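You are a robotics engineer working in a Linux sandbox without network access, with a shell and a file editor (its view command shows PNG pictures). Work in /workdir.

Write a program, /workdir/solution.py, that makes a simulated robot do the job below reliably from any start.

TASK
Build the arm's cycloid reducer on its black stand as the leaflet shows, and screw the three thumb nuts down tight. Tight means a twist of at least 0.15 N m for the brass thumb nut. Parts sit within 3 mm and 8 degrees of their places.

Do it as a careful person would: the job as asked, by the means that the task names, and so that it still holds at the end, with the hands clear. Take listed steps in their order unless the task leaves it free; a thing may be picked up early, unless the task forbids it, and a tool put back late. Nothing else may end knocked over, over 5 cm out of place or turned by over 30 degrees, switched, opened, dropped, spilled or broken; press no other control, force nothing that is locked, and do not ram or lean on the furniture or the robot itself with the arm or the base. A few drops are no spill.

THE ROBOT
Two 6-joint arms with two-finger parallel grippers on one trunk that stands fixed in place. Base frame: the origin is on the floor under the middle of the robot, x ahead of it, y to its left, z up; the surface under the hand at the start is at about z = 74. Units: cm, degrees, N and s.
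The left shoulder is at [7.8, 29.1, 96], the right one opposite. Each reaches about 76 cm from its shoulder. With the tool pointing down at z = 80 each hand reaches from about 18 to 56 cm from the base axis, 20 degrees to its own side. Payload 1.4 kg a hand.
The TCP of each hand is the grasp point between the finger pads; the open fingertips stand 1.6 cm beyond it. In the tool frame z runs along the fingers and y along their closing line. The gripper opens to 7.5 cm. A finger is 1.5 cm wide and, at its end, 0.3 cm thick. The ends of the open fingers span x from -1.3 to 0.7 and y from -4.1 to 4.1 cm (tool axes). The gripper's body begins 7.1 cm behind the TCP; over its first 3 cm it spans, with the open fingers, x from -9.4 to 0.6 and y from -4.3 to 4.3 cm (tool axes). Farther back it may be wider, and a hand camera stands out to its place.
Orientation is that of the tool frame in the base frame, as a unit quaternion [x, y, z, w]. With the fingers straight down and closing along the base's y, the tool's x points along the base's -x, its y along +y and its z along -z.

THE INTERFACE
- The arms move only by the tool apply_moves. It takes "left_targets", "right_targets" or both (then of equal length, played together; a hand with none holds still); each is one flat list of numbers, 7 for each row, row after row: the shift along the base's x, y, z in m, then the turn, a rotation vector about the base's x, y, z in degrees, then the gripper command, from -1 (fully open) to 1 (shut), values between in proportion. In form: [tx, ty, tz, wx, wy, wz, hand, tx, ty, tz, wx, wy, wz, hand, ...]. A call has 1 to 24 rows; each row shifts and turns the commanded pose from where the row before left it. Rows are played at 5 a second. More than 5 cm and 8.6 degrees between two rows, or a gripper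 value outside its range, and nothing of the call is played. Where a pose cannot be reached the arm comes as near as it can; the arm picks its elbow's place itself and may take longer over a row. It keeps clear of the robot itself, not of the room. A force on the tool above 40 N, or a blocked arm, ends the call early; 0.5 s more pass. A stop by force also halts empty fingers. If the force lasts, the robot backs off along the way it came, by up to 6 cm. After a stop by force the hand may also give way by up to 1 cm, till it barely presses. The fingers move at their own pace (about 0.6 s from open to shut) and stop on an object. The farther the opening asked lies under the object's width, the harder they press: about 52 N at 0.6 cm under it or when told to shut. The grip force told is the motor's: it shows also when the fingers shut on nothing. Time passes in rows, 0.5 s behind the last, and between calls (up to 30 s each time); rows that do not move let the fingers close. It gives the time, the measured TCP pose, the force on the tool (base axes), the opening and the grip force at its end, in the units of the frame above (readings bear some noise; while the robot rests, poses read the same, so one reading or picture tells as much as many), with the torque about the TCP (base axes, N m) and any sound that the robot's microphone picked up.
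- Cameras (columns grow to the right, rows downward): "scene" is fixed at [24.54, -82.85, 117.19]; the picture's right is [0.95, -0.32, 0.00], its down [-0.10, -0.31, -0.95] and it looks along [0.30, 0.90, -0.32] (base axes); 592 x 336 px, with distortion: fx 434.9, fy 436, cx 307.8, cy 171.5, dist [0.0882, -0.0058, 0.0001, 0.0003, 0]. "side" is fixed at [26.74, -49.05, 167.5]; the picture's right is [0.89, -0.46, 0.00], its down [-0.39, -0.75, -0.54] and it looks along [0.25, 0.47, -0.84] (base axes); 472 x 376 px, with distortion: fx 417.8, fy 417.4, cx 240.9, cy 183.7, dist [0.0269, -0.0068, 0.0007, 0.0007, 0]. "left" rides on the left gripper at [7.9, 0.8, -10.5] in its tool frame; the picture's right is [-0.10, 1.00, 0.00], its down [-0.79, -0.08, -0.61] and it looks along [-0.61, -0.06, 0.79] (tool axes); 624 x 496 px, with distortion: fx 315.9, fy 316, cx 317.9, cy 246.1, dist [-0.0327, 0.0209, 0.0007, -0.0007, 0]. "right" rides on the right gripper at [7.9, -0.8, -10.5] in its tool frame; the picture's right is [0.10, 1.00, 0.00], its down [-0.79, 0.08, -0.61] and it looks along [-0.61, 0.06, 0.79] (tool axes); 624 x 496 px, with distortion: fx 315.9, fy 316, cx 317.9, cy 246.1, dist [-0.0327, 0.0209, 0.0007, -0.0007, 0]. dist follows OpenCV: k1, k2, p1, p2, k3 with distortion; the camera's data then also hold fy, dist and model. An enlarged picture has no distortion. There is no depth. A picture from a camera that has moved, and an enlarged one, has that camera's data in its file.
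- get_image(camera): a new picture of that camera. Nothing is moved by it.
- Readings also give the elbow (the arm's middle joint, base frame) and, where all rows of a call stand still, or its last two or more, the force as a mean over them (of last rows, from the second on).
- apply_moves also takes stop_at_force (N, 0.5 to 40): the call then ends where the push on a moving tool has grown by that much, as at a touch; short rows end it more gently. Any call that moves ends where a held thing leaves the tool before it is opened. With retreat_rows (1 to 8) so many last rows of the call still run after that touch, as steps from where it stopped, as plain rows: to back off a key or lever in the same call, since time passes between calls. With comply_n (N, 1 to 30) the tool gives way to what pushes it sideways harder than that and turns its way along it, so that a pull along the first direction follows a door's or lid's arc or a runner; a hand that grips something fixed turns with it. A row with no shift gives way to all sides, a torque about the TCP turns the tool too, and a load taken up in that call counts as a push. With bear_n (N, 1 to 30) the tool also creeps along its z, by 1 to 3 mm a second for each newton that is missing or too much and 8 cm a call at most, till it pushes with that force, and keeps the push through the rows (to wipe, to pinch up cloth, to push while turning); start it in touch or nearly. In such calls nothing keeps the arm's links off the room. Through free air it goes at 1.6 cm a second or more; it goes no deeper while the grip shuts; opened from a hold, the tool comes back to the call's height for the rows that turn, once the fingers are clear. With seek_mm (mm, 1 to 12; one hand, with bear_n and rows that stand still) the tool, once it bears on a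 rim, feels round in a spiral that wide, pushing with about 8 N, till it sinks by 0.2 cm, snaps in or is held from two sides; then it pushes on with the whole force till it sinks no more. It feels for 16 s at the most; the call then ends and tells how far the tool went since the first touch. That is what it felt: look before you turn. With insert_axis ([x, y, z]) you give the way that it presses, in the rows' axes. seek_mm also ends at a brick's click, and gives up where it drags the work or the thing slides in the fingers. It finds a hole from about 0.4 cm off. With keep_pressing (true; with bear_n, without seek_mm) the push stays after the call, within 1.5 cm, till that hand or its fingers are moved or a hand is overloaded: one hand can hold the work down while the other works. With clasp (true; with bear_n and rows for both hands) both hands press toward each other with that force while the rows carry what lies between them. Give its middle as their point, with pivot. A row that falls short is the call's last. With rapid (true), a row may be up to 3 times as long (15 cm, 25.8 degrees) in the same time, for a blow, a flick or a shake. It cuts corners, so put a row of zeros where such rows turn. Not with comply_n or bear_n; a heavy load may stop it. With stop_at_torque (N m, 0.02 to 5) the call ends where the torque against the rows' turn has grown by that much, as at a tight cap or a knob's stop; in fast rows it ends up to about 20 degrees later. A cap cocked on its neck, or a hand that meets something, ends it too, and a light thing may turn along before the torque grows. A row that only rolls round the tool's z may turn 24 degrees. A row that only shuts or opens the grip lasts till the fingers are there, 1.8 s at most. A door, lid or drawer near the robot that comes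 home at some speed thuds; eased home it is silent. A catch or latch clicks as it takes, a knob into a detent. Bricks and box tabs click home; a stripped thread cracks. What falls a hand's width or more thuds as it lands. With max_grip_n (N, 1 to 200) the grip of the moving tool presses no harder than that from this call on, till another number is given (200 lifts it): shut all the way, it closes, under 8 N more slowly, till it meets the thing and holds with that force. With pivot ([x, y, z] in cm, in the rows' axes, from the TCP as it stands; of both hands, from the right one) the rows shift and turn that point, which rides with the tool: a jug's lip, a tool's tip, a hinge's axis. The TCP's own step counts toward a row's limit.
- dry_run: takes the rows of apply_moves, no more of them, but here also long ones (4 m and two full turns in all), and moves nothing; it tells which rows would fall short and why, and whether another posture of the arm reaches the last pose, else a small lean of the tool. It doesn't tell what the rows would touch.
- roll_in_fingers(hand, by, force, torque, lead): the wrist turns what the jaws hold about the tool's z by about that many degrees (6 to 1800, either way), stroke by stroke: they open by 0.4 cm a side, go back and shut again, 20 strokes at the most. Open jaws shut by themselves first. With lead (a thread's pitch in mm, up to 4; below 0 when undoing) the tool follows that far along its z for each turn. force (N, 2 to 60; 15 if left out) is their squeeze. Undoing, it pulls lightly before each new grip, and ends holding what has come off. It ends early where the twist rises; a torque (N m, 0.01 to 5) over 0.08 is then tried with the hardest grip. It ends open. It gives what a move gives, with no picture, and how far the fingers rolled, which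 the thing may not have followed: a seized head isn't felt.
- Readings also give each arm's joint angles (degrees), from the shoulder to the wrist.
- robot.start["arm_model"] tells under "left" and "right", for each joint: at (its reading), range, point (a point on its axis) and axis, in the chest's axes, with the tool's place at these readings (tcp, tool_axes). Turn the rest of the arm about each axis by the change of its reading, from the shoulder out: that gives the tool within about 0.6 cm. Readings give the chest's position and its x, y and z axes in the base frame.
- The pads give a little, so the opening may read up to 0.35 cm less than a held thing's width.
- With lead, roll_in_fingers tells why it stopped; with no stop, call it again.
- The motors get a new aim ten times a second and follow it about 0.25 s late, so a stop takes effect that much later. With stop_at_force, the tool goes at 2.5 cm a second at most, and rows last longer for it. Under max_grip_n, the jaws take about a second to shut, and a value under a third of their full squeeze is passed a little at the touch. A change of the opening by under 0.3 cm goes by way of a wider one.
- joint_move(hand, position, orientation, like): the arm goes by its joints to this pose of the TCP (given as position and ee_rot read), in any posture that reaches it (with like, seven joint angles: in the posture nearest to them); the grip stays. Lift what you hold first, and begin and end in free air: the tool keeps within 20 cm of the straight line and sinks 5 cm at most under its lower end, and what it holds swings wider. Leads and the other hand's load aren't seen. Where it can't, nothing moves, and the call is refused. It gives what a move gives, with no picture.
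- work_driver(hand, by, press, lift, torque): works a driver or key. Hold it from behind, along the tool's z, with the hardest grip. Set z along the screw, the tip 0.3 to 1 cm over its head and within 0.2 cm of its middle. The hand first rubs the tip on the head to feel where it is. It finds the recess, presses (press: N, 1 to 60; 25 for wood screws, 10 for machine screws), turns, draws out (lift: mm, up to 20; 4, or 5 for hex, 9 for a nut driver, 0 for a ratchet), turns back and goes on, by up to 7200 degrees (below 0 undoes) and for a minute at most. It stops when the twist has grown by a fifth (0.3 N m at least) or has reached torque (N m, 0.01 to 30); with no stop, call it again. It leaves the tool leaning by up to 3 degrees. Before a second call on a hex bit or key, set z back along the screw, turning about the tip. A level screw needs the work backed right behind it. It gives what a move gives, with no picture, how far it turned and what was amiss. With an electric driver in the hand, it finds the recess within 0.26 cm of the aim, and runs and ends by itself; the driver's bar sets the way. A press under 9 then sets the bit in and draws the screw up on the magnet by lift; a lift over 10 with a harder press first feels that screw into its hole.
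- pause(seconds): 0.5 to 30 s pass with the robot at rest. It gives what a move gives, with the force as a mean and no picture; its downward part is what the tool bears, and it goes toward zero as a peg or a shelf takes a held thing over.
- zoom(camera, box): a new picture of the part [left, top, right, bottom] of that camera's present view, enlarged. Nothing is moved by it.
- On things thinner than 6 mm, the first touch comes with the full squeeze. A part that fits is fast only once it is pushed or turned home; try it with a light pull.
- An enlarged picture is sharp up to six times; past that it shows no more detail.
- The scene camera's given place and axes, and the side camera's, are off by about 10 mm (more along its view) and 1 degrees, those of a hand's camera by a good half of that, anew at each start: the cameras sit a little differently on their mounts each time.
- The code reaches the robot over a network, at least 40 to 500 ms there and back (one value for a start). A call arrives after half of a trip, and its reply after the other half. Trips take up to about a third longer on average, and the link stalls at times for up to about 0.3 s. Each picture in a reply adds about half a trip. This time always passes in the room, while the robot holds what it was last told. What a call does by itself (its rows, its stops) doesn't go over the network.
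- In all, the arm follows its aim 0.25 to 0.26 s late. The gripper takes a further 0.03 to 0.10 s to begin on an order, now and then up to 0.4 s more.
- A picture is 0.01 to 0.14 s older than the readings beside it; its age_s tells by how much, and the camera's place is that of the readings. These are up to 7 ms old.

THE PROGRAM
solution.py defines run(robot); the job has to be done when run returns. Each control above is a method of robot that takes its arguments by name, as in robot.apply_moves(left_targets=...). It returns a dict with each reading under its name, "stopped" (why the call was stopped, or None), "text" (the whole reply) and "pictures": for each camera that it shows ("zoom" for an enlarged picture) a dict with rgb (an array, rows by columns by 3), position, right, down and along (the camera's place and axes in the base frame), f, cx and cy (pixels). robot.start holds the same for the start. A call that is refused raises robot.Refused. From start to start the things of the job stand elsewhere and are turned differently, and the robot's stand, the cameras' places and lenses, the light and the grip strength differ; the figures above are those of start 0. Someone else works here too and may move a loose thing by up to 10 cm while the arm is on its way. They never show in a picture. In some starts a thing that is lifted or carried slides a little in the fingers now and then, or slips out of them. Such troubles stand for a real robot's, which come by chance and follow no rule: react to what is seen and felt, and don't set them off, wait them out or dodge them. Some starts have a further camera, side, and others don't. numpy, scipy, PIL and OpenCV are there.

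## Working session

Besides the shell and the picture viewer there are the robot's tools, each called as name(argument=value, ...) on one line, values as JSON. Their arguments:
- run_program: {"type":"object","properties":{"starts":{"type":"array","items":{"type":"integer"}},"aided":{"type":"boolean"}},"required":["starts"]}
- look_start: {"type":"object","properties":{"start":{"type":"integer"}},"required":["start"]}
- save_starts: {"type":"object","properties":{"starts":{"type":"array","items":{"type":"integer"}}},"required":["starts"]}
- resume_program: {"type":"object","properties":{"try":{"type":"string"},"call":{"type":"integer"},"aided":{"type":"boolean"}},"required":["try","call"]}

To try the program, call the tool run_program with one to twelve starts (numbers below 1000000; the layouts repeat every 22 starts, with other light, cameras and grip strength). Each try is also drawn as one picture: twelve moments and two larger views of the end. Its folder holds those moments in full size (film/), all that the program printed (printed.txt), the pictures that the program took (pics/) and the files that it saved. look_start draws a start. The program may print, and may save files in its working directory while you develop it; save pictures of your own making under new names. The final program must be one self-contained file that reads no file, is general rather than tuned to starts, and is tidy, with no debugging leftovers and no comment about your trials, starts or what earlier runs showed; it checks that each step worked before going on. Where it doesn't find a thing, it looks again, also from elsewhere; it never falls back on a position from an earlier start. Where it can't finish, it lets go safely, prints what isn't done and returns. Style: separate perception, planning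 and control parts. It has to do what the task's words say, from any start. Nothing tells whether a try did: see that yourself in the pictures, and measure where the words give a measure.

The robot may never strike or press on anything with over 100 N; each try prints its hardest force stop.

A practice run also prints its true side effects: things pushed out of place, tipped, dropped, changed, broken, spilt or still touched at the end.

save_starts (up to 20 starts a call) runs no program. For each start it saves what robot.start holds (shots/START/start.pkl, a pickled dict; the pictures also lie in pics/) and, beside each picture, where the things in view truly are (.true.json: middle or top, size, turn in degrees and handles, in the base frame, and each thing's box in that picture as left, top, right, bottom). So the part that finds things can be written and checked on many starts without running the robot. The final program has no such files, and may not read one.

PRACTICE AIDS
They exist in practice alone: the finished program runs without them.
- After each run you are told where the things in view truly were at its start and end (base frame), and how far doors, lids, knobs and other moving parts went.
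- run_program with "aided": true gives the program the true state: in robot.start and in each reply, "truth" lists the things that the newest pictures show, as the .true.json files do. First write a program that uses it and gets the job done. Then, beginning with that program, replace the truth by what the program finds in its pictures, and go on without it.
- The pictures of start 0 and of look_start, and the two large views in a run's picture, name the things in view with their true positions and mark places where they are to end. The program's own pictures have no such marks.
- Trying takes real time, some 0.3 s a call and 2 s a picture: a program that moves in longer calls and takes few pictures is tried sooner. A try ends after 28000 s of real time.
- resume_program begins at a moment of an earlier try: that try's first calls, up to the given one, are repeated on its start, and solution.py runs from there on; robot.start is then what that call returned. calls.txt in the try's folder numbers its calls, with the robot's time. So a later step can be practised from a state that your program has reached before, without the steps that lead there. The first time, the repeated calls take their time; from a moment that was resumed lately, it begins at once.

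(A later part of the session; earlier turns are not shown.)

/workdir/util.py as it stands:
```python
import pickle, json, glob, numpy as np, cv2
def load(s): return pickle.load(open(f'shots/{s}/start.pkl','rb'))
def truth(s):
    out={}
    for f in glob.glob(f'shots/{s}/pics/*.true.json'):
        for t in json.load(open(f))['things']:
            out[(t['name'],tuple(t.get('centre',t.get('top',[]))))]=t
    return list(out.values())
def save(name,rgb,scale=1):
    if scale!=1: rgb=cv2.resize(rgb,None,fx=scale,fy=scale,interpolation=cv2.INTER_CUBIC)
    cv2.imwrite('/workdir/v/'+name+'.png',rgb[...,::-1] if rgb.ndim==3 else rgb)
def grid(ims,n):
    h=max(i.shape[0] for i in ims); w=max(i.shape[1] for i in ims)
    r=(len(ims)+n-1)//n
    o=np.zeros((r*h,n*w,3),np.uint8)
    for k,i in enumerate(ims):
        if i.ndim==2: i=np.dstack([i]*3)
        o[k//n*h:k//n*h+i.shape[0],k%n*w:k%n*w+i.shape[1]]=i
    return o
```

View /workdir/v/z0.png

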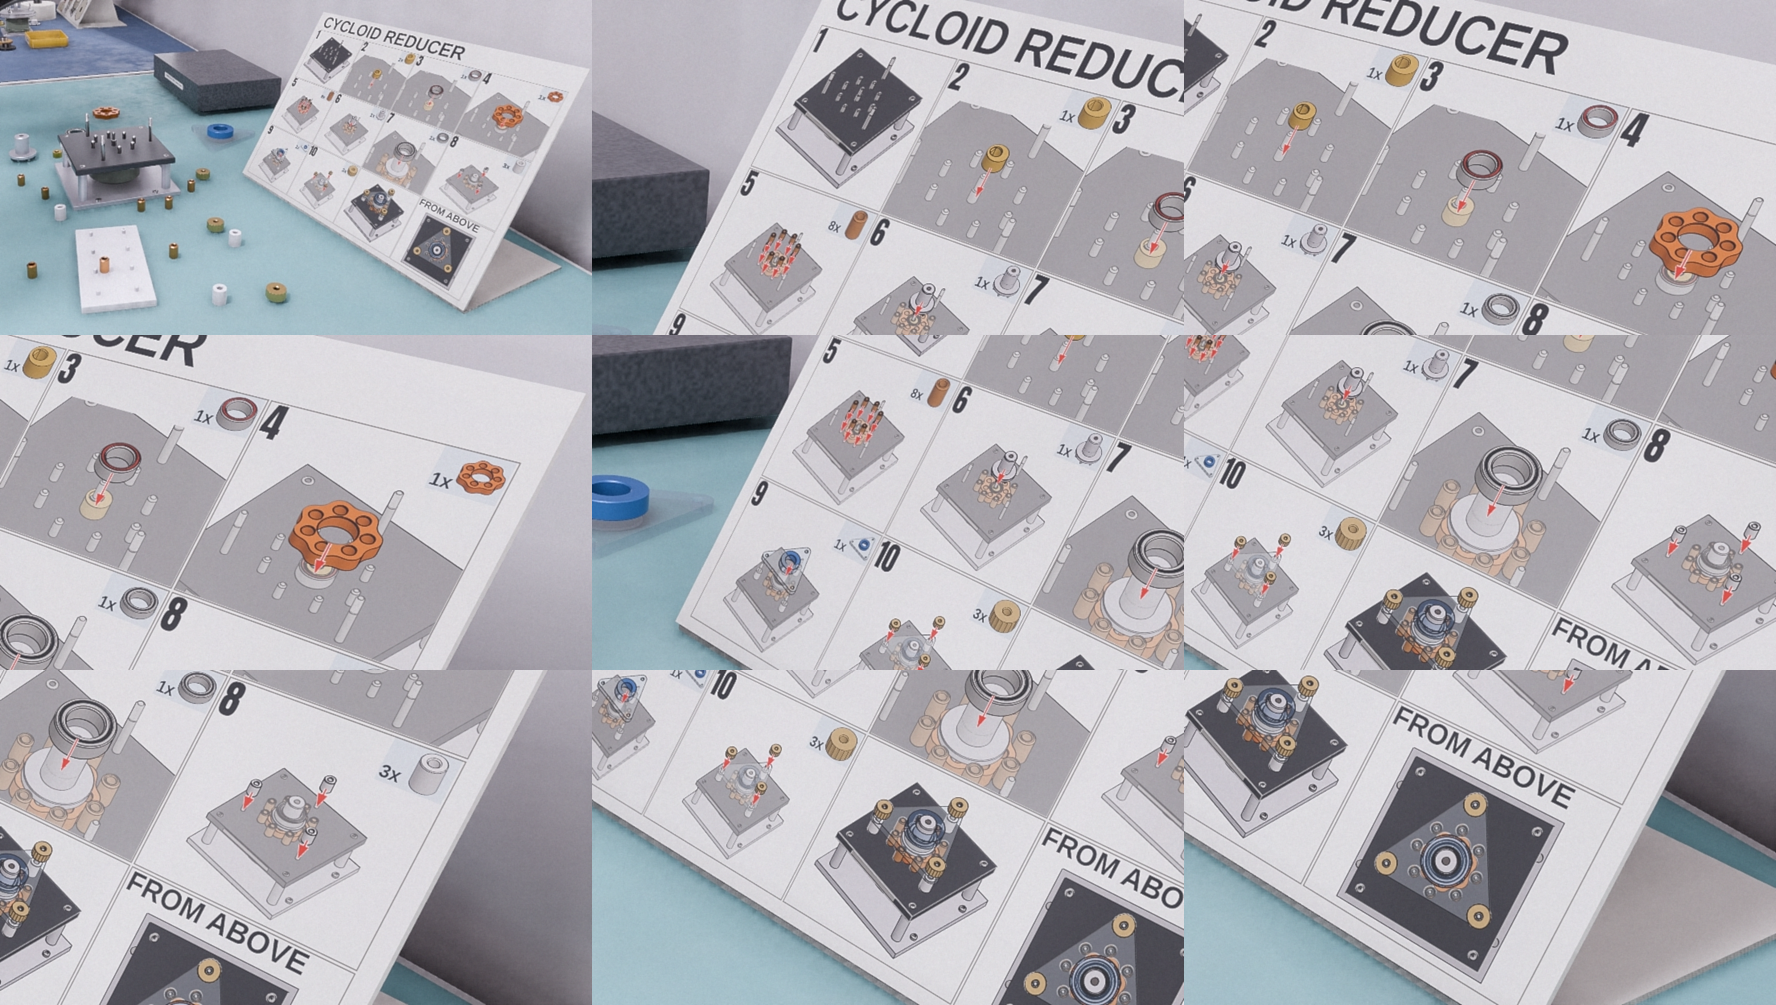

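View /workdir/v/z1.png

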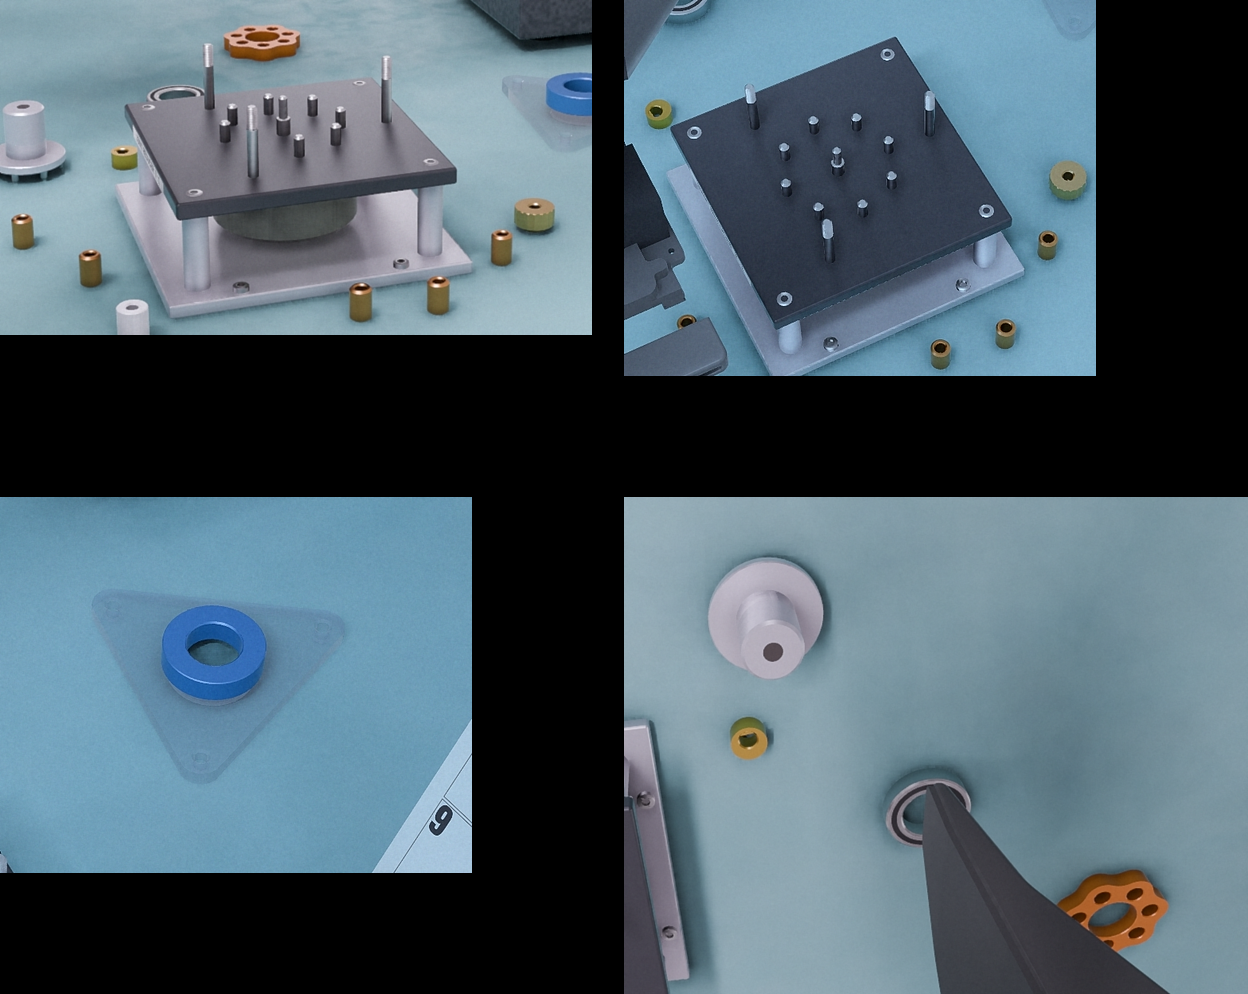

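```bash
cd /workdir; cat > solution.py <<'E'
import numpy as np, time, os
from scipy.spatial.transform import Rotation as Rot
DOWN=np.diag([-1.,1,-1])
def ori(yaw,tilt=0):
    return Rot.from_euler('z',yaw,degrees=True).as_matrix()@Rot.from_euler('y',-tilt,degrees=True).as_matrix()@DOWN
def run(robot):
    print(os.getcwd(), os.cpu_count())
    st={'r':robot.start}
    def go(h,p,R,g=-1,hold=2):
        r=st['r']
        p0=np.array(r[h+'_position']);R0=Rot.from_quat(r[h+'_ee_rot']).as_matrix()
        d=np.array(p)-p0; w=Rot.from_matrix(R@R0.T).as_rotvec(degrees=True)
        n=int(max(np.linalg.norm(d)/3,np.linalg.norm(w)/8))+1
        rows=[*(d/n/100),*(w/n),g]*n+[0,0,0,0,0,0,g]*hold
        t=time.time()
        r=robot.apply_moves(**{h+'_targets':[float(x) for x in rows]})
        st['r']=r
        print('real',time.time()-t,'rows',n+hold, list(r['pictures']), 'err',np.array(r[h+'_position'])-p)
        return r
    def zoom(c,cx,cy,k):
        t=time.time()
        r=robot.zoom(camera=c,box=[cx-312/k,cy-248/k,cx+312/k,cy+248/k]); print('zoom',time.time()-t,r['text'],list(r),{k:(v if k!='rgb' else v.shape) for k,v in r['pictures']['zoom'].items()})
    def img(c):
        t=time.time()
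        r=robot.get_image(camera=c); print('img',time.time()-t,r['text'],list(r))
    r=go('left',[41.4,19,79],ori(0)); print(r['text'])
    img('left'); zoom('left',318,190,4)
    r=go('left',[35.5,20.1,82],ori(0))
    img('left'); zoom('left',318,170,3)
    r=go('left',[46.6,27.7,80],ori(0))
    img('left'); zoom('left',318,180,3)
    r=go('left',[53,38.6,80],ori(0))
    img('left'); zoom('left',318,200,3)
    r=go('left',[48,25,90],ori(0))
    r=go('left',[48,9,88],ori(-20))
    img('left'); zoom('left',318,170,2); zoom('left',318,170,5)
    robot.get_image(camera='scene')
    robot.zoom(camera='scene',box=[150,60,400,240])
    r=go('left',[48,9,88],ori(-20),g=1,hold=5); print(r['text'])
    img('left'); zoom('left',318,230,4)
    print(robot.dry_run(left_targets=[0.3,0,0,0,0,0,1]))
E
```

```text
(no output)
```

run_program(starts=[0], aided=true)

```text
start 0: the program ran to its end; ended at 20 s after 23 calls; force stops 0; side effects: none; picture: runs/004_start0/film.png
truly, at the start (base frame, cm): eccentric cam middle [41.4, 19.0, 74.5], turned 7.0 degrees; small red bearing middle [26.5, -0.8, 74.5], turned 127.0 degrees; lobed disc middle [55.3, 38.6, 74.5], turned -25.0 degrees; bronze roller middle [33.9, 9.0, 74.9], turned 54.0 degrees; bronze roller middle [49.7, -18.8, 74.9], turned -14.0 degrees; bronze roller middle [49.5, -5.4, 74.9], turned -179.0 degrees; bronze roller middle [32.0, -17.4, 74.9], turned -54.0 degrees; bronze roller middle [53.7, -6.0, 74.9], turned -45.0 degrees; bronze roller middle [40.2, -20.6, 75.9], turned -166.0 degrees; bronze roller middle [36.8, 3.1, 74.9], turned 52.0 degrees; bronze roller middle [59.0, -1.7, 74.9], turned -89.0 degrees; output flange middle [35.5, 20.1, 76.1], turned 113.0 degrees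; large black bearing middle [46.6, 27.7, 74.5], turned -23.0 degrees; reducer cover middle [72.4, 19.7, 75.0], turned 25.0 degrees; white spacer middle [51.5, -29.3, 74.9], turned -133.0 degrees; white spacer middle [58.6, -18.6, 74.9], turned 95.0 degrees
truly, at the end (base frame, cm): eccentric cam middle [41.4, 19.0, 74.5], turned 7.0 degrees; small red bearing middle [26.5, -0.8, 74.5], turned 127.0 degrees; lobed disc middle [55.3, 38.6, 74.5], turned -25.0 degrees; bronze roller middle [33.9, 9.0, 74.9], turned 54.0 degrees; bronze roller middle [49.7, -18.8, 74.9], turned -14.0 degrees; bronze roller middle [49.5, -5.4, 74.9], turned -179.0 degrees; bronze roller middle [32.0, -17.4, 74.9], turned -54.0 degrees; bronze roller middle [53.7, -6.0, 74.9], turned -45.0 degrees; bronze roller middle [40.2, -20.6, 75.9], turned -166.0 degrees; bronze roller middle [36.8, 3.1, 74.9], turned 52.0 degrees; bronze roller middle [59.0, -1.7, 74.9], turned -89.0 degrees; output flange middle [35.5, 20.1, 76.1], turned 113.0 degrees; large black bearing middle [46.6, 27.7, 74.5], turned -23.0 degrees; reducer cover middle [72.4, 19.7, 75.0], turned 25.0 degrees; white spacer middle [51.5, -29.3, 74.9], turned -133.0 degrees; white spacer middle [58.6, -18.6, 74.9], turned 95.0 degrees
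1: joint 4 at its end (1 is at the shoulder); short by 29.9 cm and 0.0 degrees; no clear posture reaches the last pose from here)', 'left hand would fall short': 'row 1 (row 1: joint 4 at its end (1 is at the shoulder); short by 29.9 cm and 0.0 degrees; no clear posture reaches the last pose from here)', 'truth': [{'name': 'eccentric cam', 'centre': [41.4, 19.0, 74.5], 'size': [1.7, 1.7, 1.0], 'yaw': 7.0, 'tilt': 0, 'foot_top_z': [74.0, 75.0]}, {'name': 'small red bearing', 'centre': [26.5, -0.8, 74.5], 'size': [2.6, 2.6, 1.0], 'yaw': 127.0, 'tilt': 0, 'foot_top_z': [74.0, 75.0]}, {'name': 'lobed disc', 'centre': [55.3, 38.6, 74.5], 'size': [5.7, 5.8, 1.0], 'yaw': -25.0, 'tilt': 0, 'foot_top_z': [74.0, 75.0]}, {'name': 'bronze roller', 'centre': [33.9, 9.0, 74.9], 'size': [1.2, 1.2, 1.8], 'yaw': 54.0, 'tilt': 0, 'foot_top_z': [74.0, 75.8]}, {'name': 'bronze roller', 'centre': [49.7, -18.8, 74.9], 'size': [1.2, 1.2, 1.8], 'yaw': -14.0, 'tilt': 0, 'foot_top_z': [74.0, 75.8]}, {'name': 'bronze roller', 'centre': [49.5, -5.4, 74.9], 'size': [1.2, 1.2, 1.8], 'yaw': -179.0, 'tilt': 0, 'foot_top_z': [74.0, 75.8]}, {'name': 'bronze roller', 'centre': [32.0, -17.4, 74.9], 'size': [1.2, 1.2, 1.8], 'yaw': -54.0, 'tilt': 0, 'foot_top_z': [74.0, 75.8]}, {'name': 'bronze roller', 'centre': [53.7, -6.0, 74.9], 'size': [1.2, 1.2, 1.8], 'yaw': -45.0, 'tilt': 0, 'foot_top_z': [74.0, 75.8]}, {'name': 'bronze roller', 'centre': [40.2, -20.6, 75.9], 'size': [1.2, 1.2, 1.8], 'yaw': -166.0, 'tilt': 0, 'foot_top_z': [75.0, 76.8]}, {'name': 'bronze roller', 'centre': [36.8, 3.1, 74.9], 'size': [1.2, 1.2, 1.8], 'yaw': 52.0, 'tilt': 0, 'foot_top_z': [74.0, 75.8]}, {'name': 'bronze roller', 'centre': [59.0, -1.7, 74.9], 'size': [1.2, 1.2, 1.8], 'yaw': -89.0, 'tilt': 0, 'foot_top_z': [74.0, 75.8]},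 {'name': 'output flange', 'centre': [35.5, 20.1, 76.1], 'size': [4.8, 4.8, 4.3], 'yaw': 113.0, 'tilt': 0, 'foot_top_z': [74.0, 78.3]}, {'name': 'large black bearing', 'centre': [46.6, 27.7, 74.5], 'size': [4.2, 4.2, 1.1], 'yaw': -23.0, 'tilt': 0, 'foot_top_z': [74.0, 75.1]}, {'name': 'reducer cover', 'centre': [72.4, 19.7, 75.0], 'size': [12.9, 11.5, 2.1], 'yaw': 25.0, 'tilt': 0, 'foot_top_z': [74.0, 76.1]}, {'name': 'white spacer', 'centre': [51.5, -29.3, 74.9], 'size': [1.6, 1.6, 1.9], 'yaw': -133.0, 'tilt': 0, 'foot_top_z': [74.0, 75.9]}, {'name': 'white spacer', 'centre': [58.6, -18.6, 74.9], 'size': [1.6, 1.6, 1.9], 'yaw': 95.0, 'tilt': 0, 'foot_top_z': [74.0, 75.9]}], 'pictures': {}}
```

```bash
cd /workdir; cut -c1-420 runs/004_start0/printed.txt; cat runs/004_start0/calls.txt | cut -c1-100 | head -8; ls runs/004_start0/pics/*.png | wc -l; python -c "
from util import *
fs=sorted(glob.glob('runs/004_start0/pics/*.png'))[4:]
print(fs)
ims=[cv2.imread(f)[...,::-1] for f in fs]
save('z0',grid(ims[:8],3))
save('z1',grid(ims[8:],3))
"
```

```text
/workdir/runs/004_start0 2
real 2.696100950241089 rows 11 [] err [-0.45  0.15  0.34]
time: 2.9
left_position: [40.95, 19.15, 79.34]
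left_ee_rot: [-0.001, 1.0, 0.004, -0.002]
left_force: [-4.8, 0.7, 0.9]
left_mean force: [-5.26, 0.95, 0.61]
left_ft_torque: [0.07, 0.06, 0.06]
left_finger_gap: 7.5
left_grip_force: 0.1
left_joint angles: [15.6, 40.5, 0.0, 93.4, 46.4, 90.4, 15.6]
left_elbow: [24.5, 24.79, 116.09]
right_position: [24.87, -11.56, 102.33]
right_ee_rot: [-0.002, 1.0, -0.001, 0.003]
right_force: [-0.2, 0.2, -0.6]
right_mean force: [0.02, 0.27, 0.13]
right_ft_torque: [-0.03, 0.0, -0.03]
right_finger_gap: 7.5
right_grip_force: 0.2
right_joint angles: [38.6, 6.0, 0.0, 88.4, 85.5, 90.3, 38.4]
right_elbow: [9.72, -27.01, 122.3]
left joints allow a turn about the tool's z of: [140.0, -100.0]
chest position: [-0.01, -0.0, 96.0]
chest axes: [[1.0, 0.0, 0.0], [0.0, 1.0, 0.0], [0.0, 0.0, 1.0]]
img 1.7357378005981445 taken ['stopped', 'text', 'taken', 'truth', 'pictures']
zoom 1.3727309703826904 3.97 times; it has an f, cx and cy of its own ['stopped', 'text', '3.97 times; it has an f, cx and cy of its own', 'truth', 'pictures'] {'position': array([33.11, 19.79, 89.82]), 'right': array([0.0964, 0.9953, 0.009 ]), 'down': array([ 0.7891, -0.082 ,  0.6087]), 'along': array([ 0.6066, -0.0516, -0.7933]), 'f': 1255.1, 'cx': 311.3, 'cy': 472.8, 'age_s': 0.019, 'rgb': (497, 624, 3)}
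real 1.931096076965332 rows 5 [] err [ 0.43  0.23 -0.69]
img 1.7124733924865723 taken ['stopped', 'text', 'taken', 'truth', 'pictures']
zoom 1.1186516284942627 2.97 times; it has an f, cx and cy of its own ['stopped', 'text', '2.97 times; it has an f, cx and cy of its own', 'truth', 'pictures'] {'position': array([28.12, 21.03, 91.8 ]), 'right': array([0.1011, 0.9949, 0.0059]), 'down': array([ 0.7906, -0.084 ,  0.6066]), 'along': array([ 0.6039, -0.0566, -0.7951]), 'f': 938.1, 'cx': 311.2, 'cy': 476.8, 'age_s': 0.026, 'rgb': (497, 624, 3)}
real 1.8168652057647705 rows 7 [] err [-0.14 -0.41  0.74]
img 1.3595025539398193 taken ['stopped', 'text', 'taken', 'truth', 'pictures']
zoom 1.1053118705749512 2.97 times; it has an f, cx and cy of its own ['stopped', 'text', '2.97 times; it has an f, cx and cy of its own', 'truth', 'pictures'] {'position': array([38.43, 28.08, 91.02]), 'right': array([ 0.0913,  0.9958, -0.0067]), 'down': array([ 0.7766, -0.0669,  0.6264]), 'along': array([ 0.6233, -0.0625, -0.7794]), 'f': 938.9, 'cx': 311.2, 'cy': 446.8, 'age_s': 0.028, 'rgb': (497, 624, 3)}
real 2.3080177307128906 rows 7 [] err [ 0.61 -0.14  0.49]
img 1.6605801582336426 taken ['stopped', 'text', 'taken', 'truth', 'pictures']
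zoom 1.3626527786254883 2.98 times; it has an f, cx and cy of its own ['stopped', 'text', '2.98 times; it has an f, cx and cy of its own', 'truth', 'pictures'] {'position': array([45.53, 39.21, 90.77]), 'right': array([9.570e-02, 9.954e-01, 2.000e-04]), 'down': array([ 0.7778, -0.0749,  0.624 ]), 'along': array([ 0.6211, -0.0597, -0.7814]), 'f': 939.9, 'cx': 311.3, 'cy': 387.0, 'age_s': 0.039, 'rgb': (497, 624, 3)}
real 3.795171022415161 rows 8 [] err [-0.32  0.24 -1.43]
real 2.2339439392089844 rows 8 [] err [-0.24  0.74  1.16]
img 2.1828441619873047 taken ['stopped', 'text', 'taken', 'truth', 'pictures']
zoom 1.7164196968078613 1.97 times; it has an f, cx and cy of its own ['stopped', 'text', '1.97 times; it has an f, cx and cy of its own', 'truth', 'pictures'] {'position': array([40.37, 13.15, 99.4 ]), 'right': array([ 0.4141,  0.9103, -0.0051]), 'down': array([ 0.7078, -0.3184,  0.6306]), 'along': array([ 0.5724, -0.2647, -0.776 ]), 'f': 623.3, 'cx': 311.3, 'cy': 401.0, 'age_s': 0.014, 'rgb': (497, 624, 3)}
zoom 1.6496882438659668 4.96 times; it has an f, cx and cy of its own ['stopped', 'text', '4.96 times; it has an f, cx and cy of its own', 'truth', 'pictures'] {'position': array([40.37, 13.15, 99.39]), 'right': array([ 0.4141,  0.9103, -0.0051]), 'down': array([ 0.7078, -0.3184,  0.6305]), 'along': array([ 0.5724, -0.2647, -0.7761]), 'f': 1568.1, 'cx': 311.3, 'cy': 628.3, 'age_s': 0.025, 'rgb': (497, 624, 3)}
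real 1.6782307624816895 rows 6 [] err [-0.32  0.62  0.24]
time: 18.9
left_position: [47.68, 9.62, 88.24]
left_ee_rot: [0.165, 0.986, -0.003, 0.003]
left_force: [-4.9, 4.0, -0.6]
left_ft_torque: [-0.05, 0.02, -0.03]
left_finger_gap: 0.0
left_grip_force: 36.5
left_joint angles: [25.3, 64.8, 0.0, 27.5, 87.4, 89.7, 6.3]
left_elbow: [29.4, 18.91, 107.29]
left hand out of reach, approached as far as the arm can: row 1 (row 1: joint 4 at its end (1 is at the shoulder); short by 0.7 cm and 1.0 degrees)
right_position: [24.86, -11.55, 102.33]
right_ee_rot: [-0.002, 1.0, -0.001, 0.003]
right_force: [0.0, 0.2, -0.1]
right_ft_torque: [0.01, -0.04, -0.02]
right_finger_gap: 7.5
right_grip_force: 0.1
right_joint angles: [38.6, 6.0, 0.0, 88.4, 85.5, 90.3, 38.4]
right_elbow: [9.72, -27.01, 122.3]
left joints allow a turn about the tool's z of: [130.0, -110.0]
chest position: [-0.01, -0.0, 96.0]
chest axes: [[1.0, 0.0, 0.0], [0.0, 1.0, 0.0], [0.0, 0.0, 1.0]]
img 1.450392246246338 taken ['stopped', 'text', 'taken', 'truth', 'pictures']
zoom 1.170741319656372 3.98 times; it has an f, cx and cy of its own ['stopped', 'text', '3.98 times; it has an f, cx and cy of its own', 'truth', 'pictures'] {'position': array([40.46, 12.98, 98.63]), 'right': array([ 0.4171,  0.9088, -0.0048]), 'down': array([ 0.716 , -0.3254,  0.6177]), 'along': array([ 0.5598, -0.261 , -0.7865]), 'f': 1258.3, 'cx': 311.4, 'cy': 312.9, 'age_s': 0.033, 'rgb': (497, 624, 3)}
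{'stopped': None, 'text': 'left hand would fall short: row 1 (row 1: joint 4 at its end (1 is at the shoulder); short by 29.9 cm and 0.0 degrees; no clear posture reaches the last pose from here)', 'left hand would fall short': 'row 1 (row 1: joint 4 at its end (1 is at the shoulder); short by 29.9 cm and 0.0 degrees; no clear posture reaches the last pose from here)', 'truth': [{'name': 'eccentric cam', 'centre': [4
1 2.9 s apply_moves
2 3.1 s get_image
3 3.4 s zoom
4 5.2 s apply_moves
5 5.5 s get_image
6 5.8 s zoom
7 8.0 s apply_moves
8 8.2 s get_image
19
['runs/004_start0/pics/002_left.png', 'runs/004_start0/pics/003_zoom.png', 'runs/004_start0/pics/006_left.png', 'runs/004_start0/pics/007_zoom.png', 'runs/004_start0/pics/009_left.png', 'runs/004_start0/pics/010_zoom.png', 'runs/004_start0/pics/013_left.png', 'runs/004_start0/pics/014_zoom.png', 'runs/004_start0/pics/018_left.png', 'runs/004_start0/pics/019_zoom.png', 'runs/004_start0/pics/020_zoom.png', 'runs/004_start0/pics/021_scene.png', 'runs/004_start0/pics/022_zoom.png', 'runs/004_start0/pics/024_left.png', 'runs/004_start0/pics/025_zoom.png']
```

View /workdir/v/z0.png

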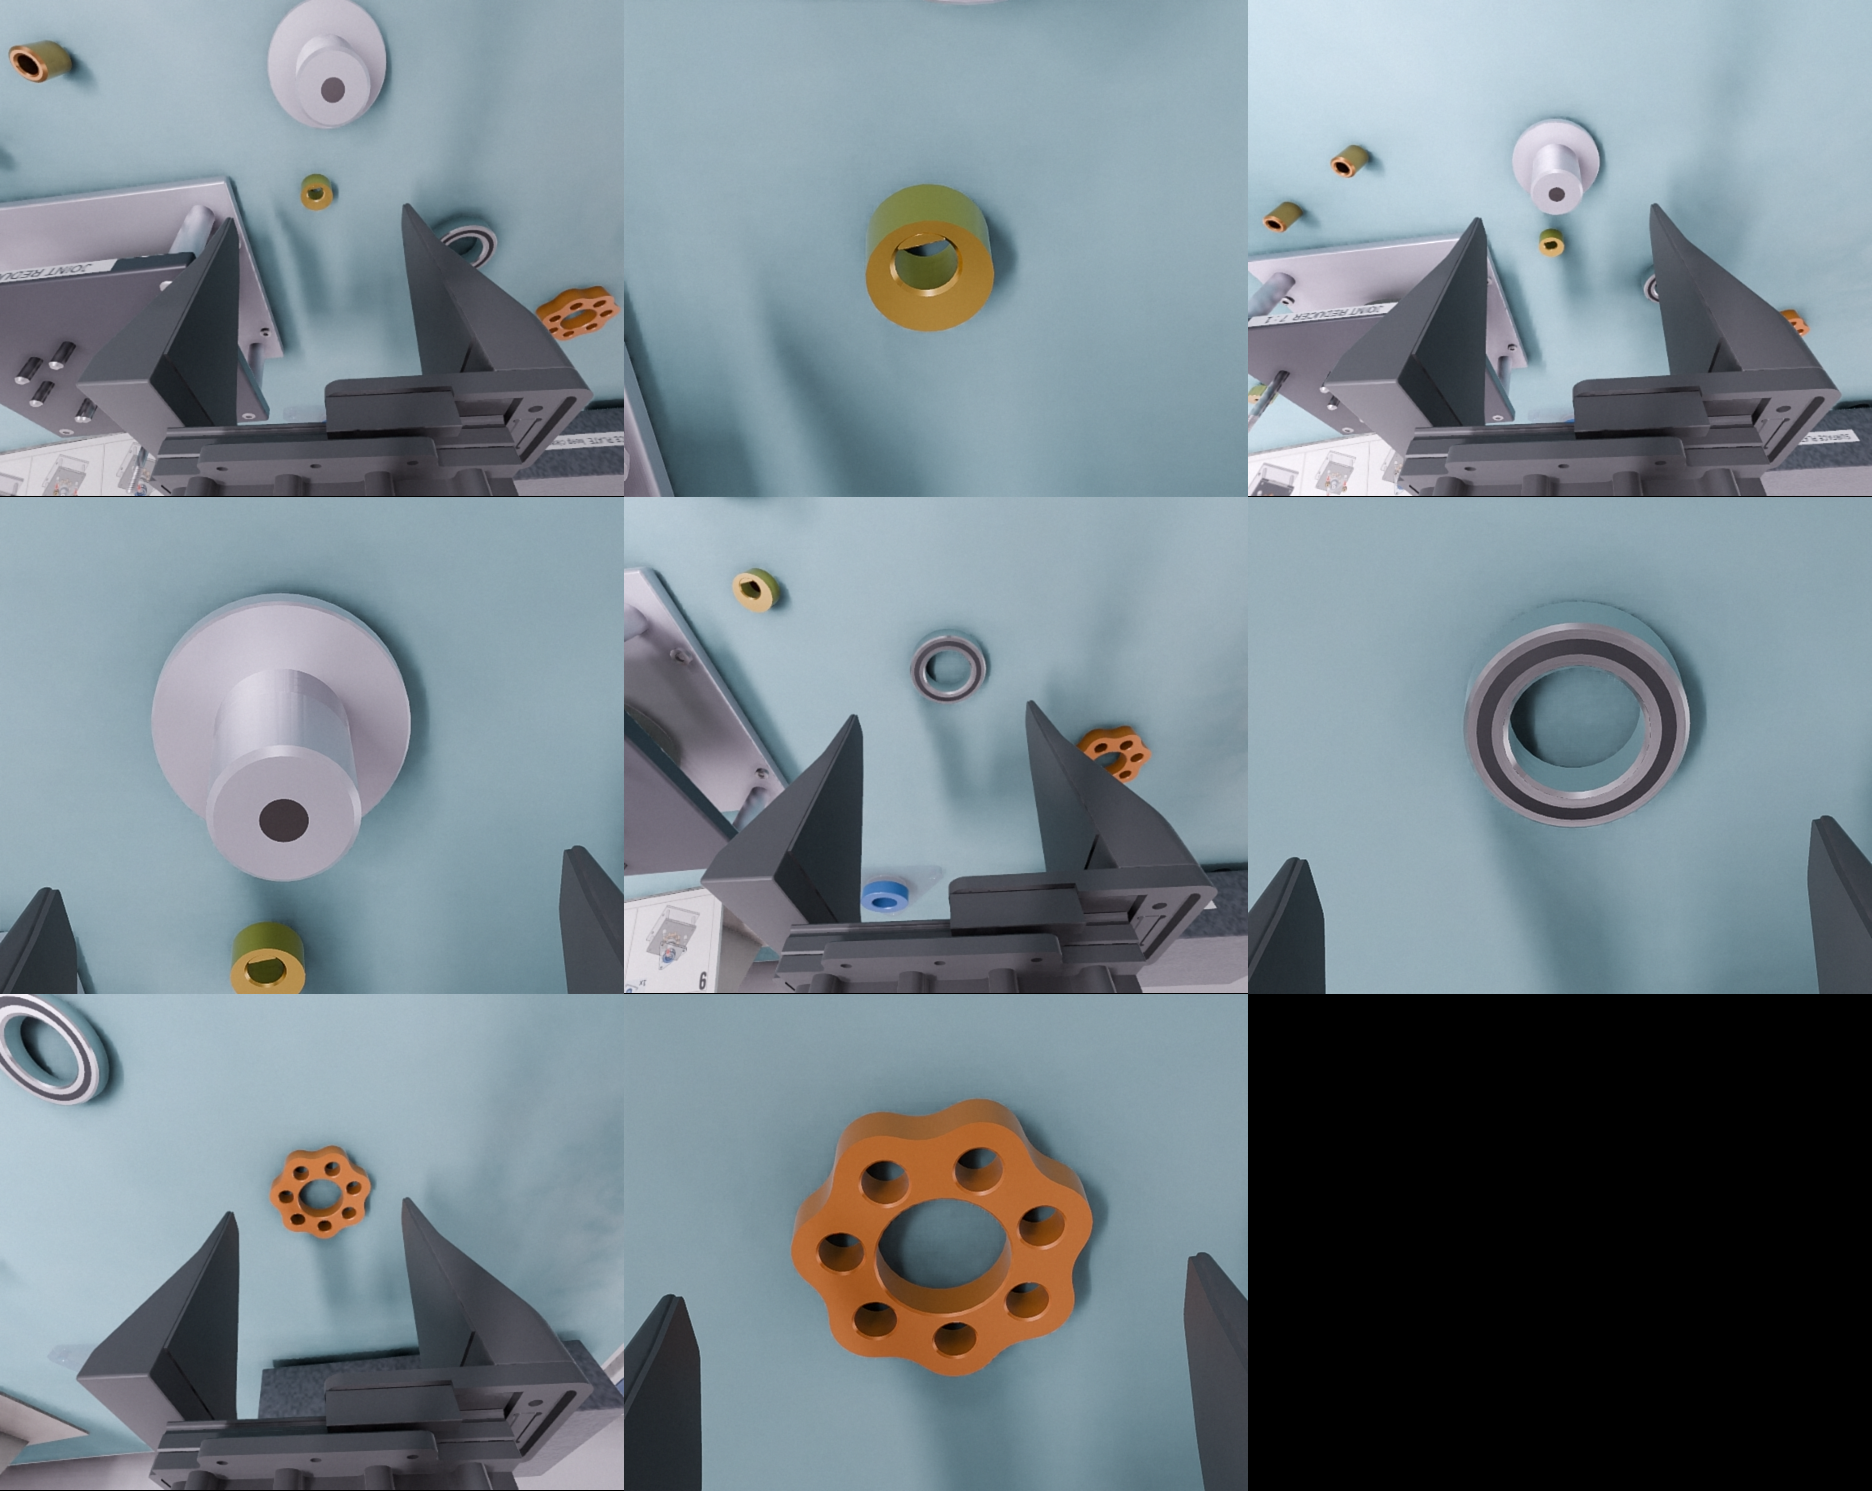

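View /workdir/v/z1.png

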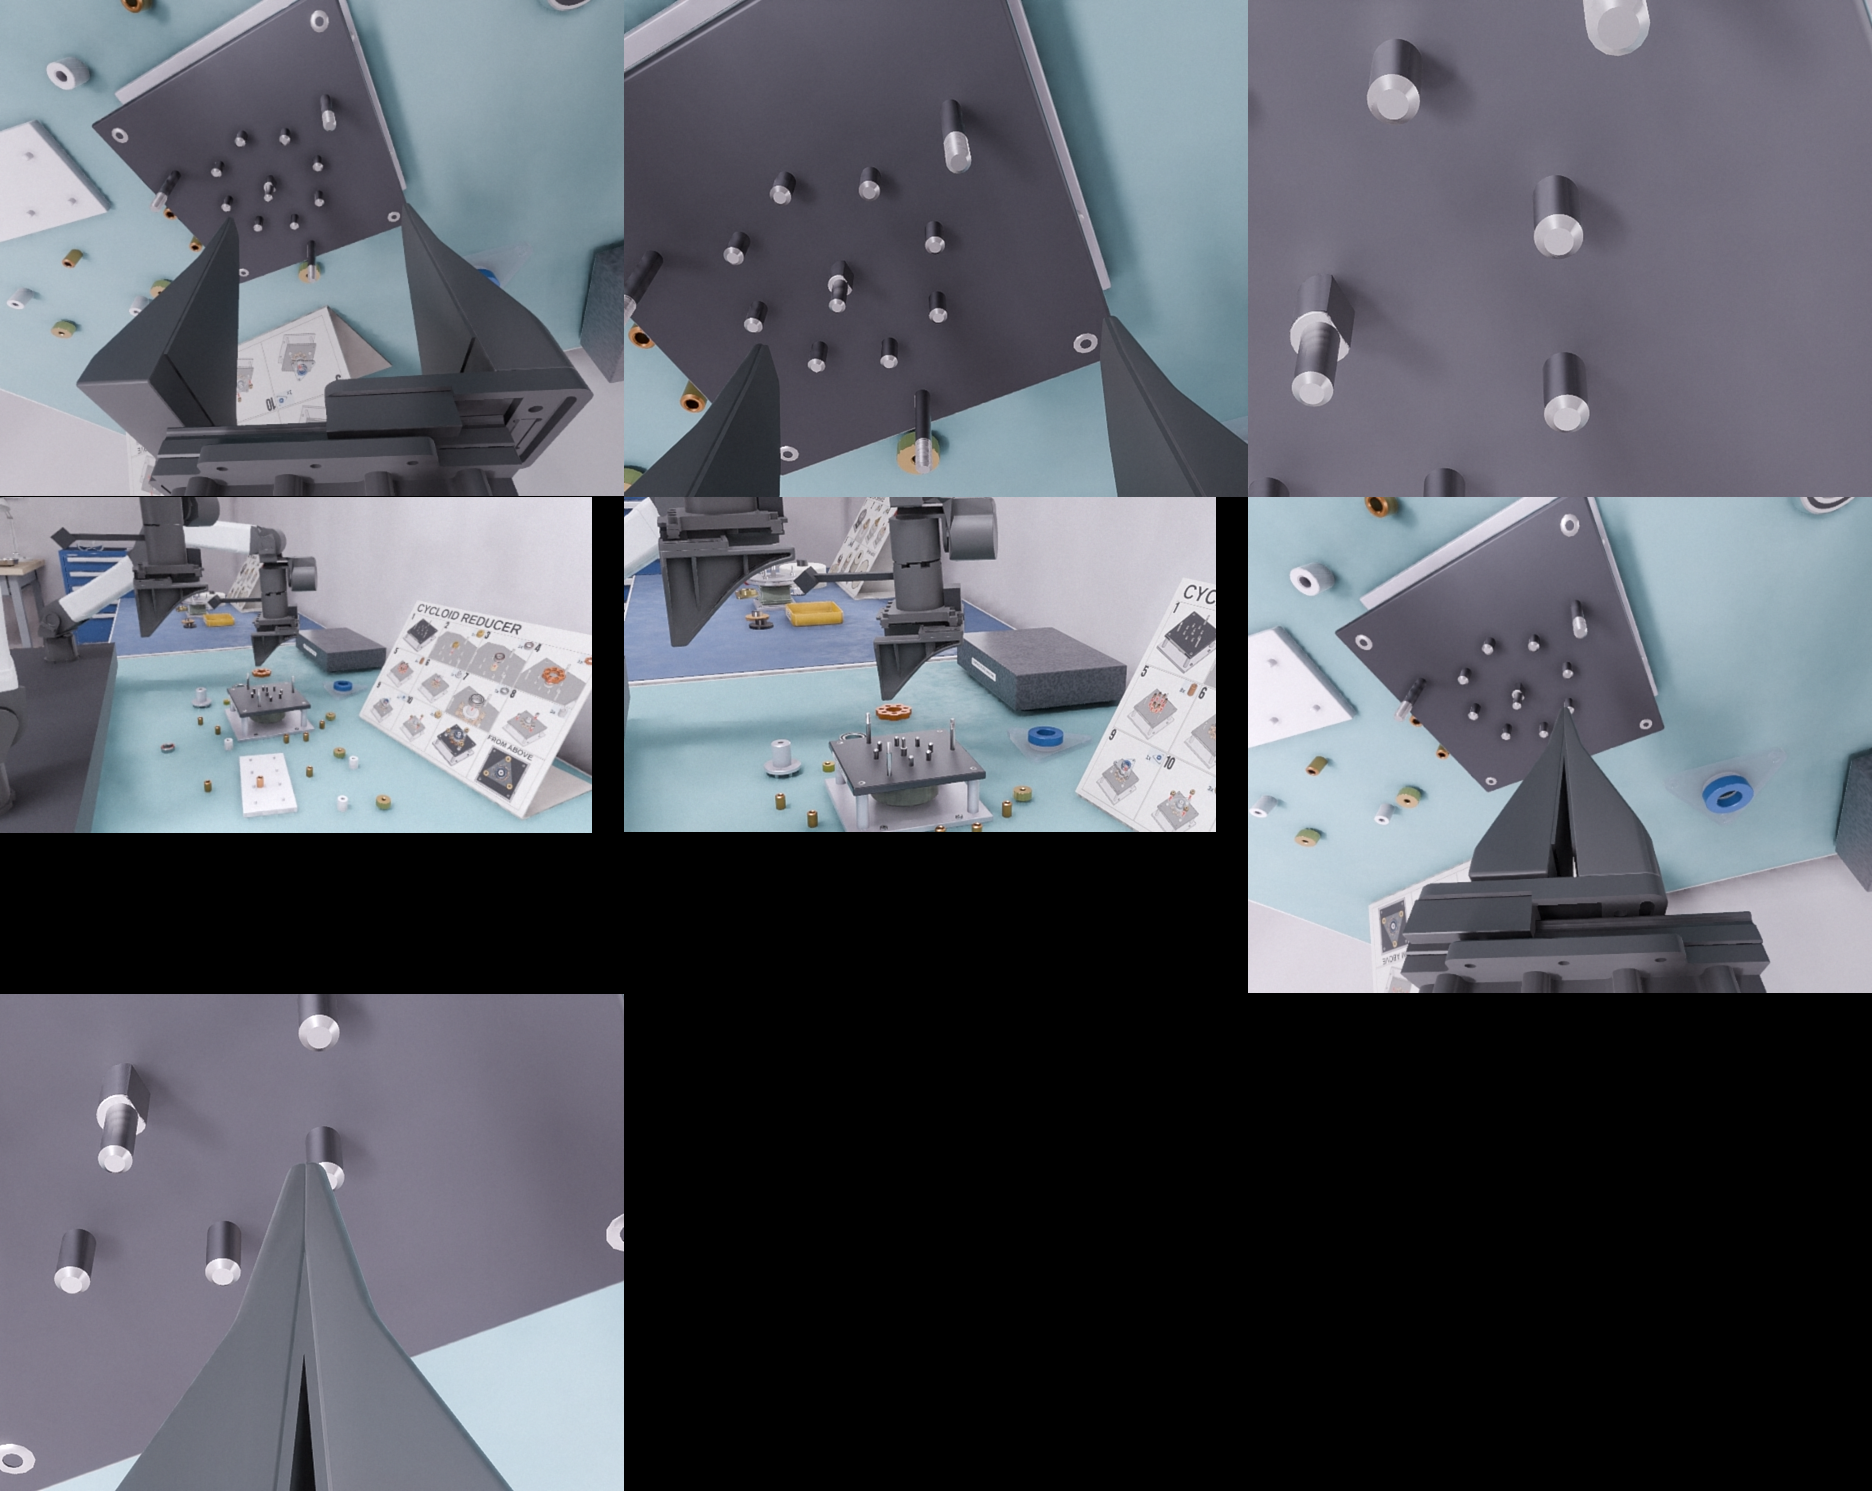

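```bash
cd /workdir; df -h . | tail -1; cat >> util.py <<'E'
def proj(p,X):
    X=np.asarray(X,float)-np.asarray(p['position'])
    x=X@np.asarray(p['right']);y=X@np.asarray(p['down']);z=X@np.asarray(p['along'])
    x=x/z;y=y/z
    if p.get('dist') is not None:
        k1,k2,p1,p2,k3=p['dist'];r=x*x+y*y;s=1+k1*r+k2*r*r+k3*r**3
        x,y=x*s+2*p1*x*y+p2*(r+2*x*x),y*s+p1*(r+2*y*y)+2*p2*x*y
    return np.stack([x*p['f']+p['cx'],y*p.get('fy',p['f'])+p['cy']],-1)
def top(p,z,x0,x1,y0,y1,res):
    xs=np.arange(x1,x0,-res);ys=np.arange(y1,y0,-res)
    X=np.stack([*np.meshgrid(xs,ys,indexing='ij'),np.full((len(xs),len(ys)),z)],-1)
    uv=proj(p,X).astype(np.float32)
    return cv2.remap(p['rgb'],uv[...,0],uv[...,1],cv2.INTER_LINEAR)
E
python -c "
from util import *
ims=[]
for s in range(22):
    d=load(s)
    a=top(d['pictures']['side'],79.5,20,90,-45,55,0.25); b=top(d['pictures']['scene'],79.5,20,90,-45,55,0.25)
    best=[]
    sc=0
    for im in (a,b):
        g=np.log(im.mean(2)+20); g[im.sum(2)==0]=np.median(g)
        sc=sc+cv2.blur(g,(80,80))-cv2.blur(g,(52,52))
    sc[:100]=0;sc[-50:]=0
    i,j=np.unravel_index(sc.argmax(),sc.shape); c=np.array([90-i/4,55-j/4])
    dd=lambda c:[round(float(np.hypot(c[0]-6,c[1]-y)),1) for y in (30,-30)]
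    far=sorted([(min(dd(t['centre'])),t['name'].split()[-1]) for t in truth(s)],reverse=True)[:4]
    print(s,c,dd(c),far, min([(min(dd(t['centre'])),t['name'].split()[-1]) for t in truth(s)]))
    im=a if d['pictures']['side']['along'][2]<d['pictures']['scene']['along'][2] else b
    im=im.copy();cv2.circle(im,(int(j),int(i)),3,(255,0,0),-1);cv2.putText(im,str(s),(5,20),0,0.7,(255,255,0),2);ims.append(im)
save('z0',grid(ims,5))
"
```

```text
/dev/vda        252G  1.5G   80G   2% /
0 [47.75  3.5 ] [49.5, 53.5] [(67.2, 'cover'), (60.1, 'roller'), (53.8, 'spacer'), (53.4, 'roller')] (28.9, 'roller')
1 [52.5 -6. ] [58.8, 52.3] [(70.5, 'roller'), (65.0, 'roller'), (59.0, 'bearing'), (56.8, 'cover')] (27.3, 'roller')
2 [48.25  7.25] [48.0, 56.3] [(63.0, 'cover'), (59.6, 'roller'), (59.5, 'bearing'), (56.8, 'roller')] (18.3, 'cam')
3 [48.75  5.75] [49.1, 55.7] [(63.5, 'roller'), (58.1, 'flange'), (57.8, 'cover'), (54.8, 'spacer')] (27.2, 'disc')
4 [49.    3.75] [50.4, 54.7] [(65.7, 'roller'), (60.9, 'roller'), (60.6, 'roller'), (59.3, 'roller')] (20.1, 'cover')
5 [47.5  -1.25] [52.0, 50.5] [(59.5, 'disc'), (57.8, 'roller'), (56.8, 'roller'), (52.1, 'roller')] (26.7, 'roller')
6 [ 44.5  -27.75] [69.4, 38.6] [(72.1, 'cover'), (63.7, 'cam'), (61.8, 'flange'), (52.8, 'roller')] (22.5, 'roller')
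7 [38.75 35.75] [33.3, 73.5] [(62.3, 'spacer'), (60.0, 'roller'), (54.8, 'roller'), (54.3, 'roller')] (17.8, 'cam')
8 [ 51.25 -19.  ] [66.7, 46.6] [(72.3, 'flange'), (68.6, 'cover'), (52.3, 'roller'), (51.6, 'bearing')] (21.4, 'roller')
9 [36.5 36.5] [31.2, 73.2] [(72.5, 'disc'), (70.1, 'spacer'), (66.1, 'roller'), (61.4, 'cover')] (28.7, 'bearing')
10 [32.75 27.75] [26.8, 63.6] [(67.2, 'cam'), (66.1, 'flange'), (64.9, 'spacer'), (64.6, 'cover')] (33.4, 'roller')
11 [54.    5.75] [53.8, 59.9] [(67.0, 'spacer'), (65.9, 'roller'), (63.5, 'cover'), (61.2, 'roller')] (32.7, 'disc')
12 [46.75 -2.5 ] [52.1, 49.2] [(72.2, 'flange'), (66.4, 'spacer'), (59.3, 'roller'), (58.4, 'roller')] (20.1, 'disc')
13 [49.25  3.25] [50.9, 54.6] [(64.2, 'spacer'), (61.7, 'cover'), (61.5, 'roller'), (56.0, 'roller')] (26.1, 'bearing')
14 [62.25 -3.  ] [65.2, 62.4] [(70.8, 'cover'), (66.2, 'flange'), (56.4, 'roller'), (53.7, 'spacer')] (30.9, 'spacer')
15 [47.5   2.75] [49.6, 52.9] [(65.6, 'roller'), (62.8, 'roller'), (61.5, 'roller'), (61.1, 'cover')] (29.4, 'bearing')
16 [49.75  4.  ] [50.9, 55.4] [(59.8, 'spacer'), (59.7, 'spacer'), (59.3, 'cam'), (58.9, 'roller')] (19.3, 'roller')
17 [51.75  1.  ] [54.2, 55.3] [(66.3, 'spacer'), (64.1, 'roller'), (63.9, 'bearing'), (58.9, 'roller')] (25.2, 'flange')
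18 [54.  -6.5] [60.3, 53.4] [(67.0, 'disc'), (63.0, 'roller'), (62.0, 'cover'), (56.9, 'roller')] (26.7, 'flange')
19 [51.75 -1.75] [55.7, 53.8] [(71.8, 'cover'), (65.2, 'roller'), (60.9, 'flange'), (51.6, 'spacer')] (28.6, 'roller')
20 [47.5   3.75] [49.1, 53.5] [(65.2, 'cover'), (64.6, 'roller'), (60.3, 'roller'), (56.3, 'roller')] (27.4, 'disc')
21 [54.5  -2.25] [58.2, 55.9] [(69.8, 'roller'), (66.1, 'bearing'), (63.4, 'spacer'), (63.3, 'roller')] (33.1, 'bearing')
```

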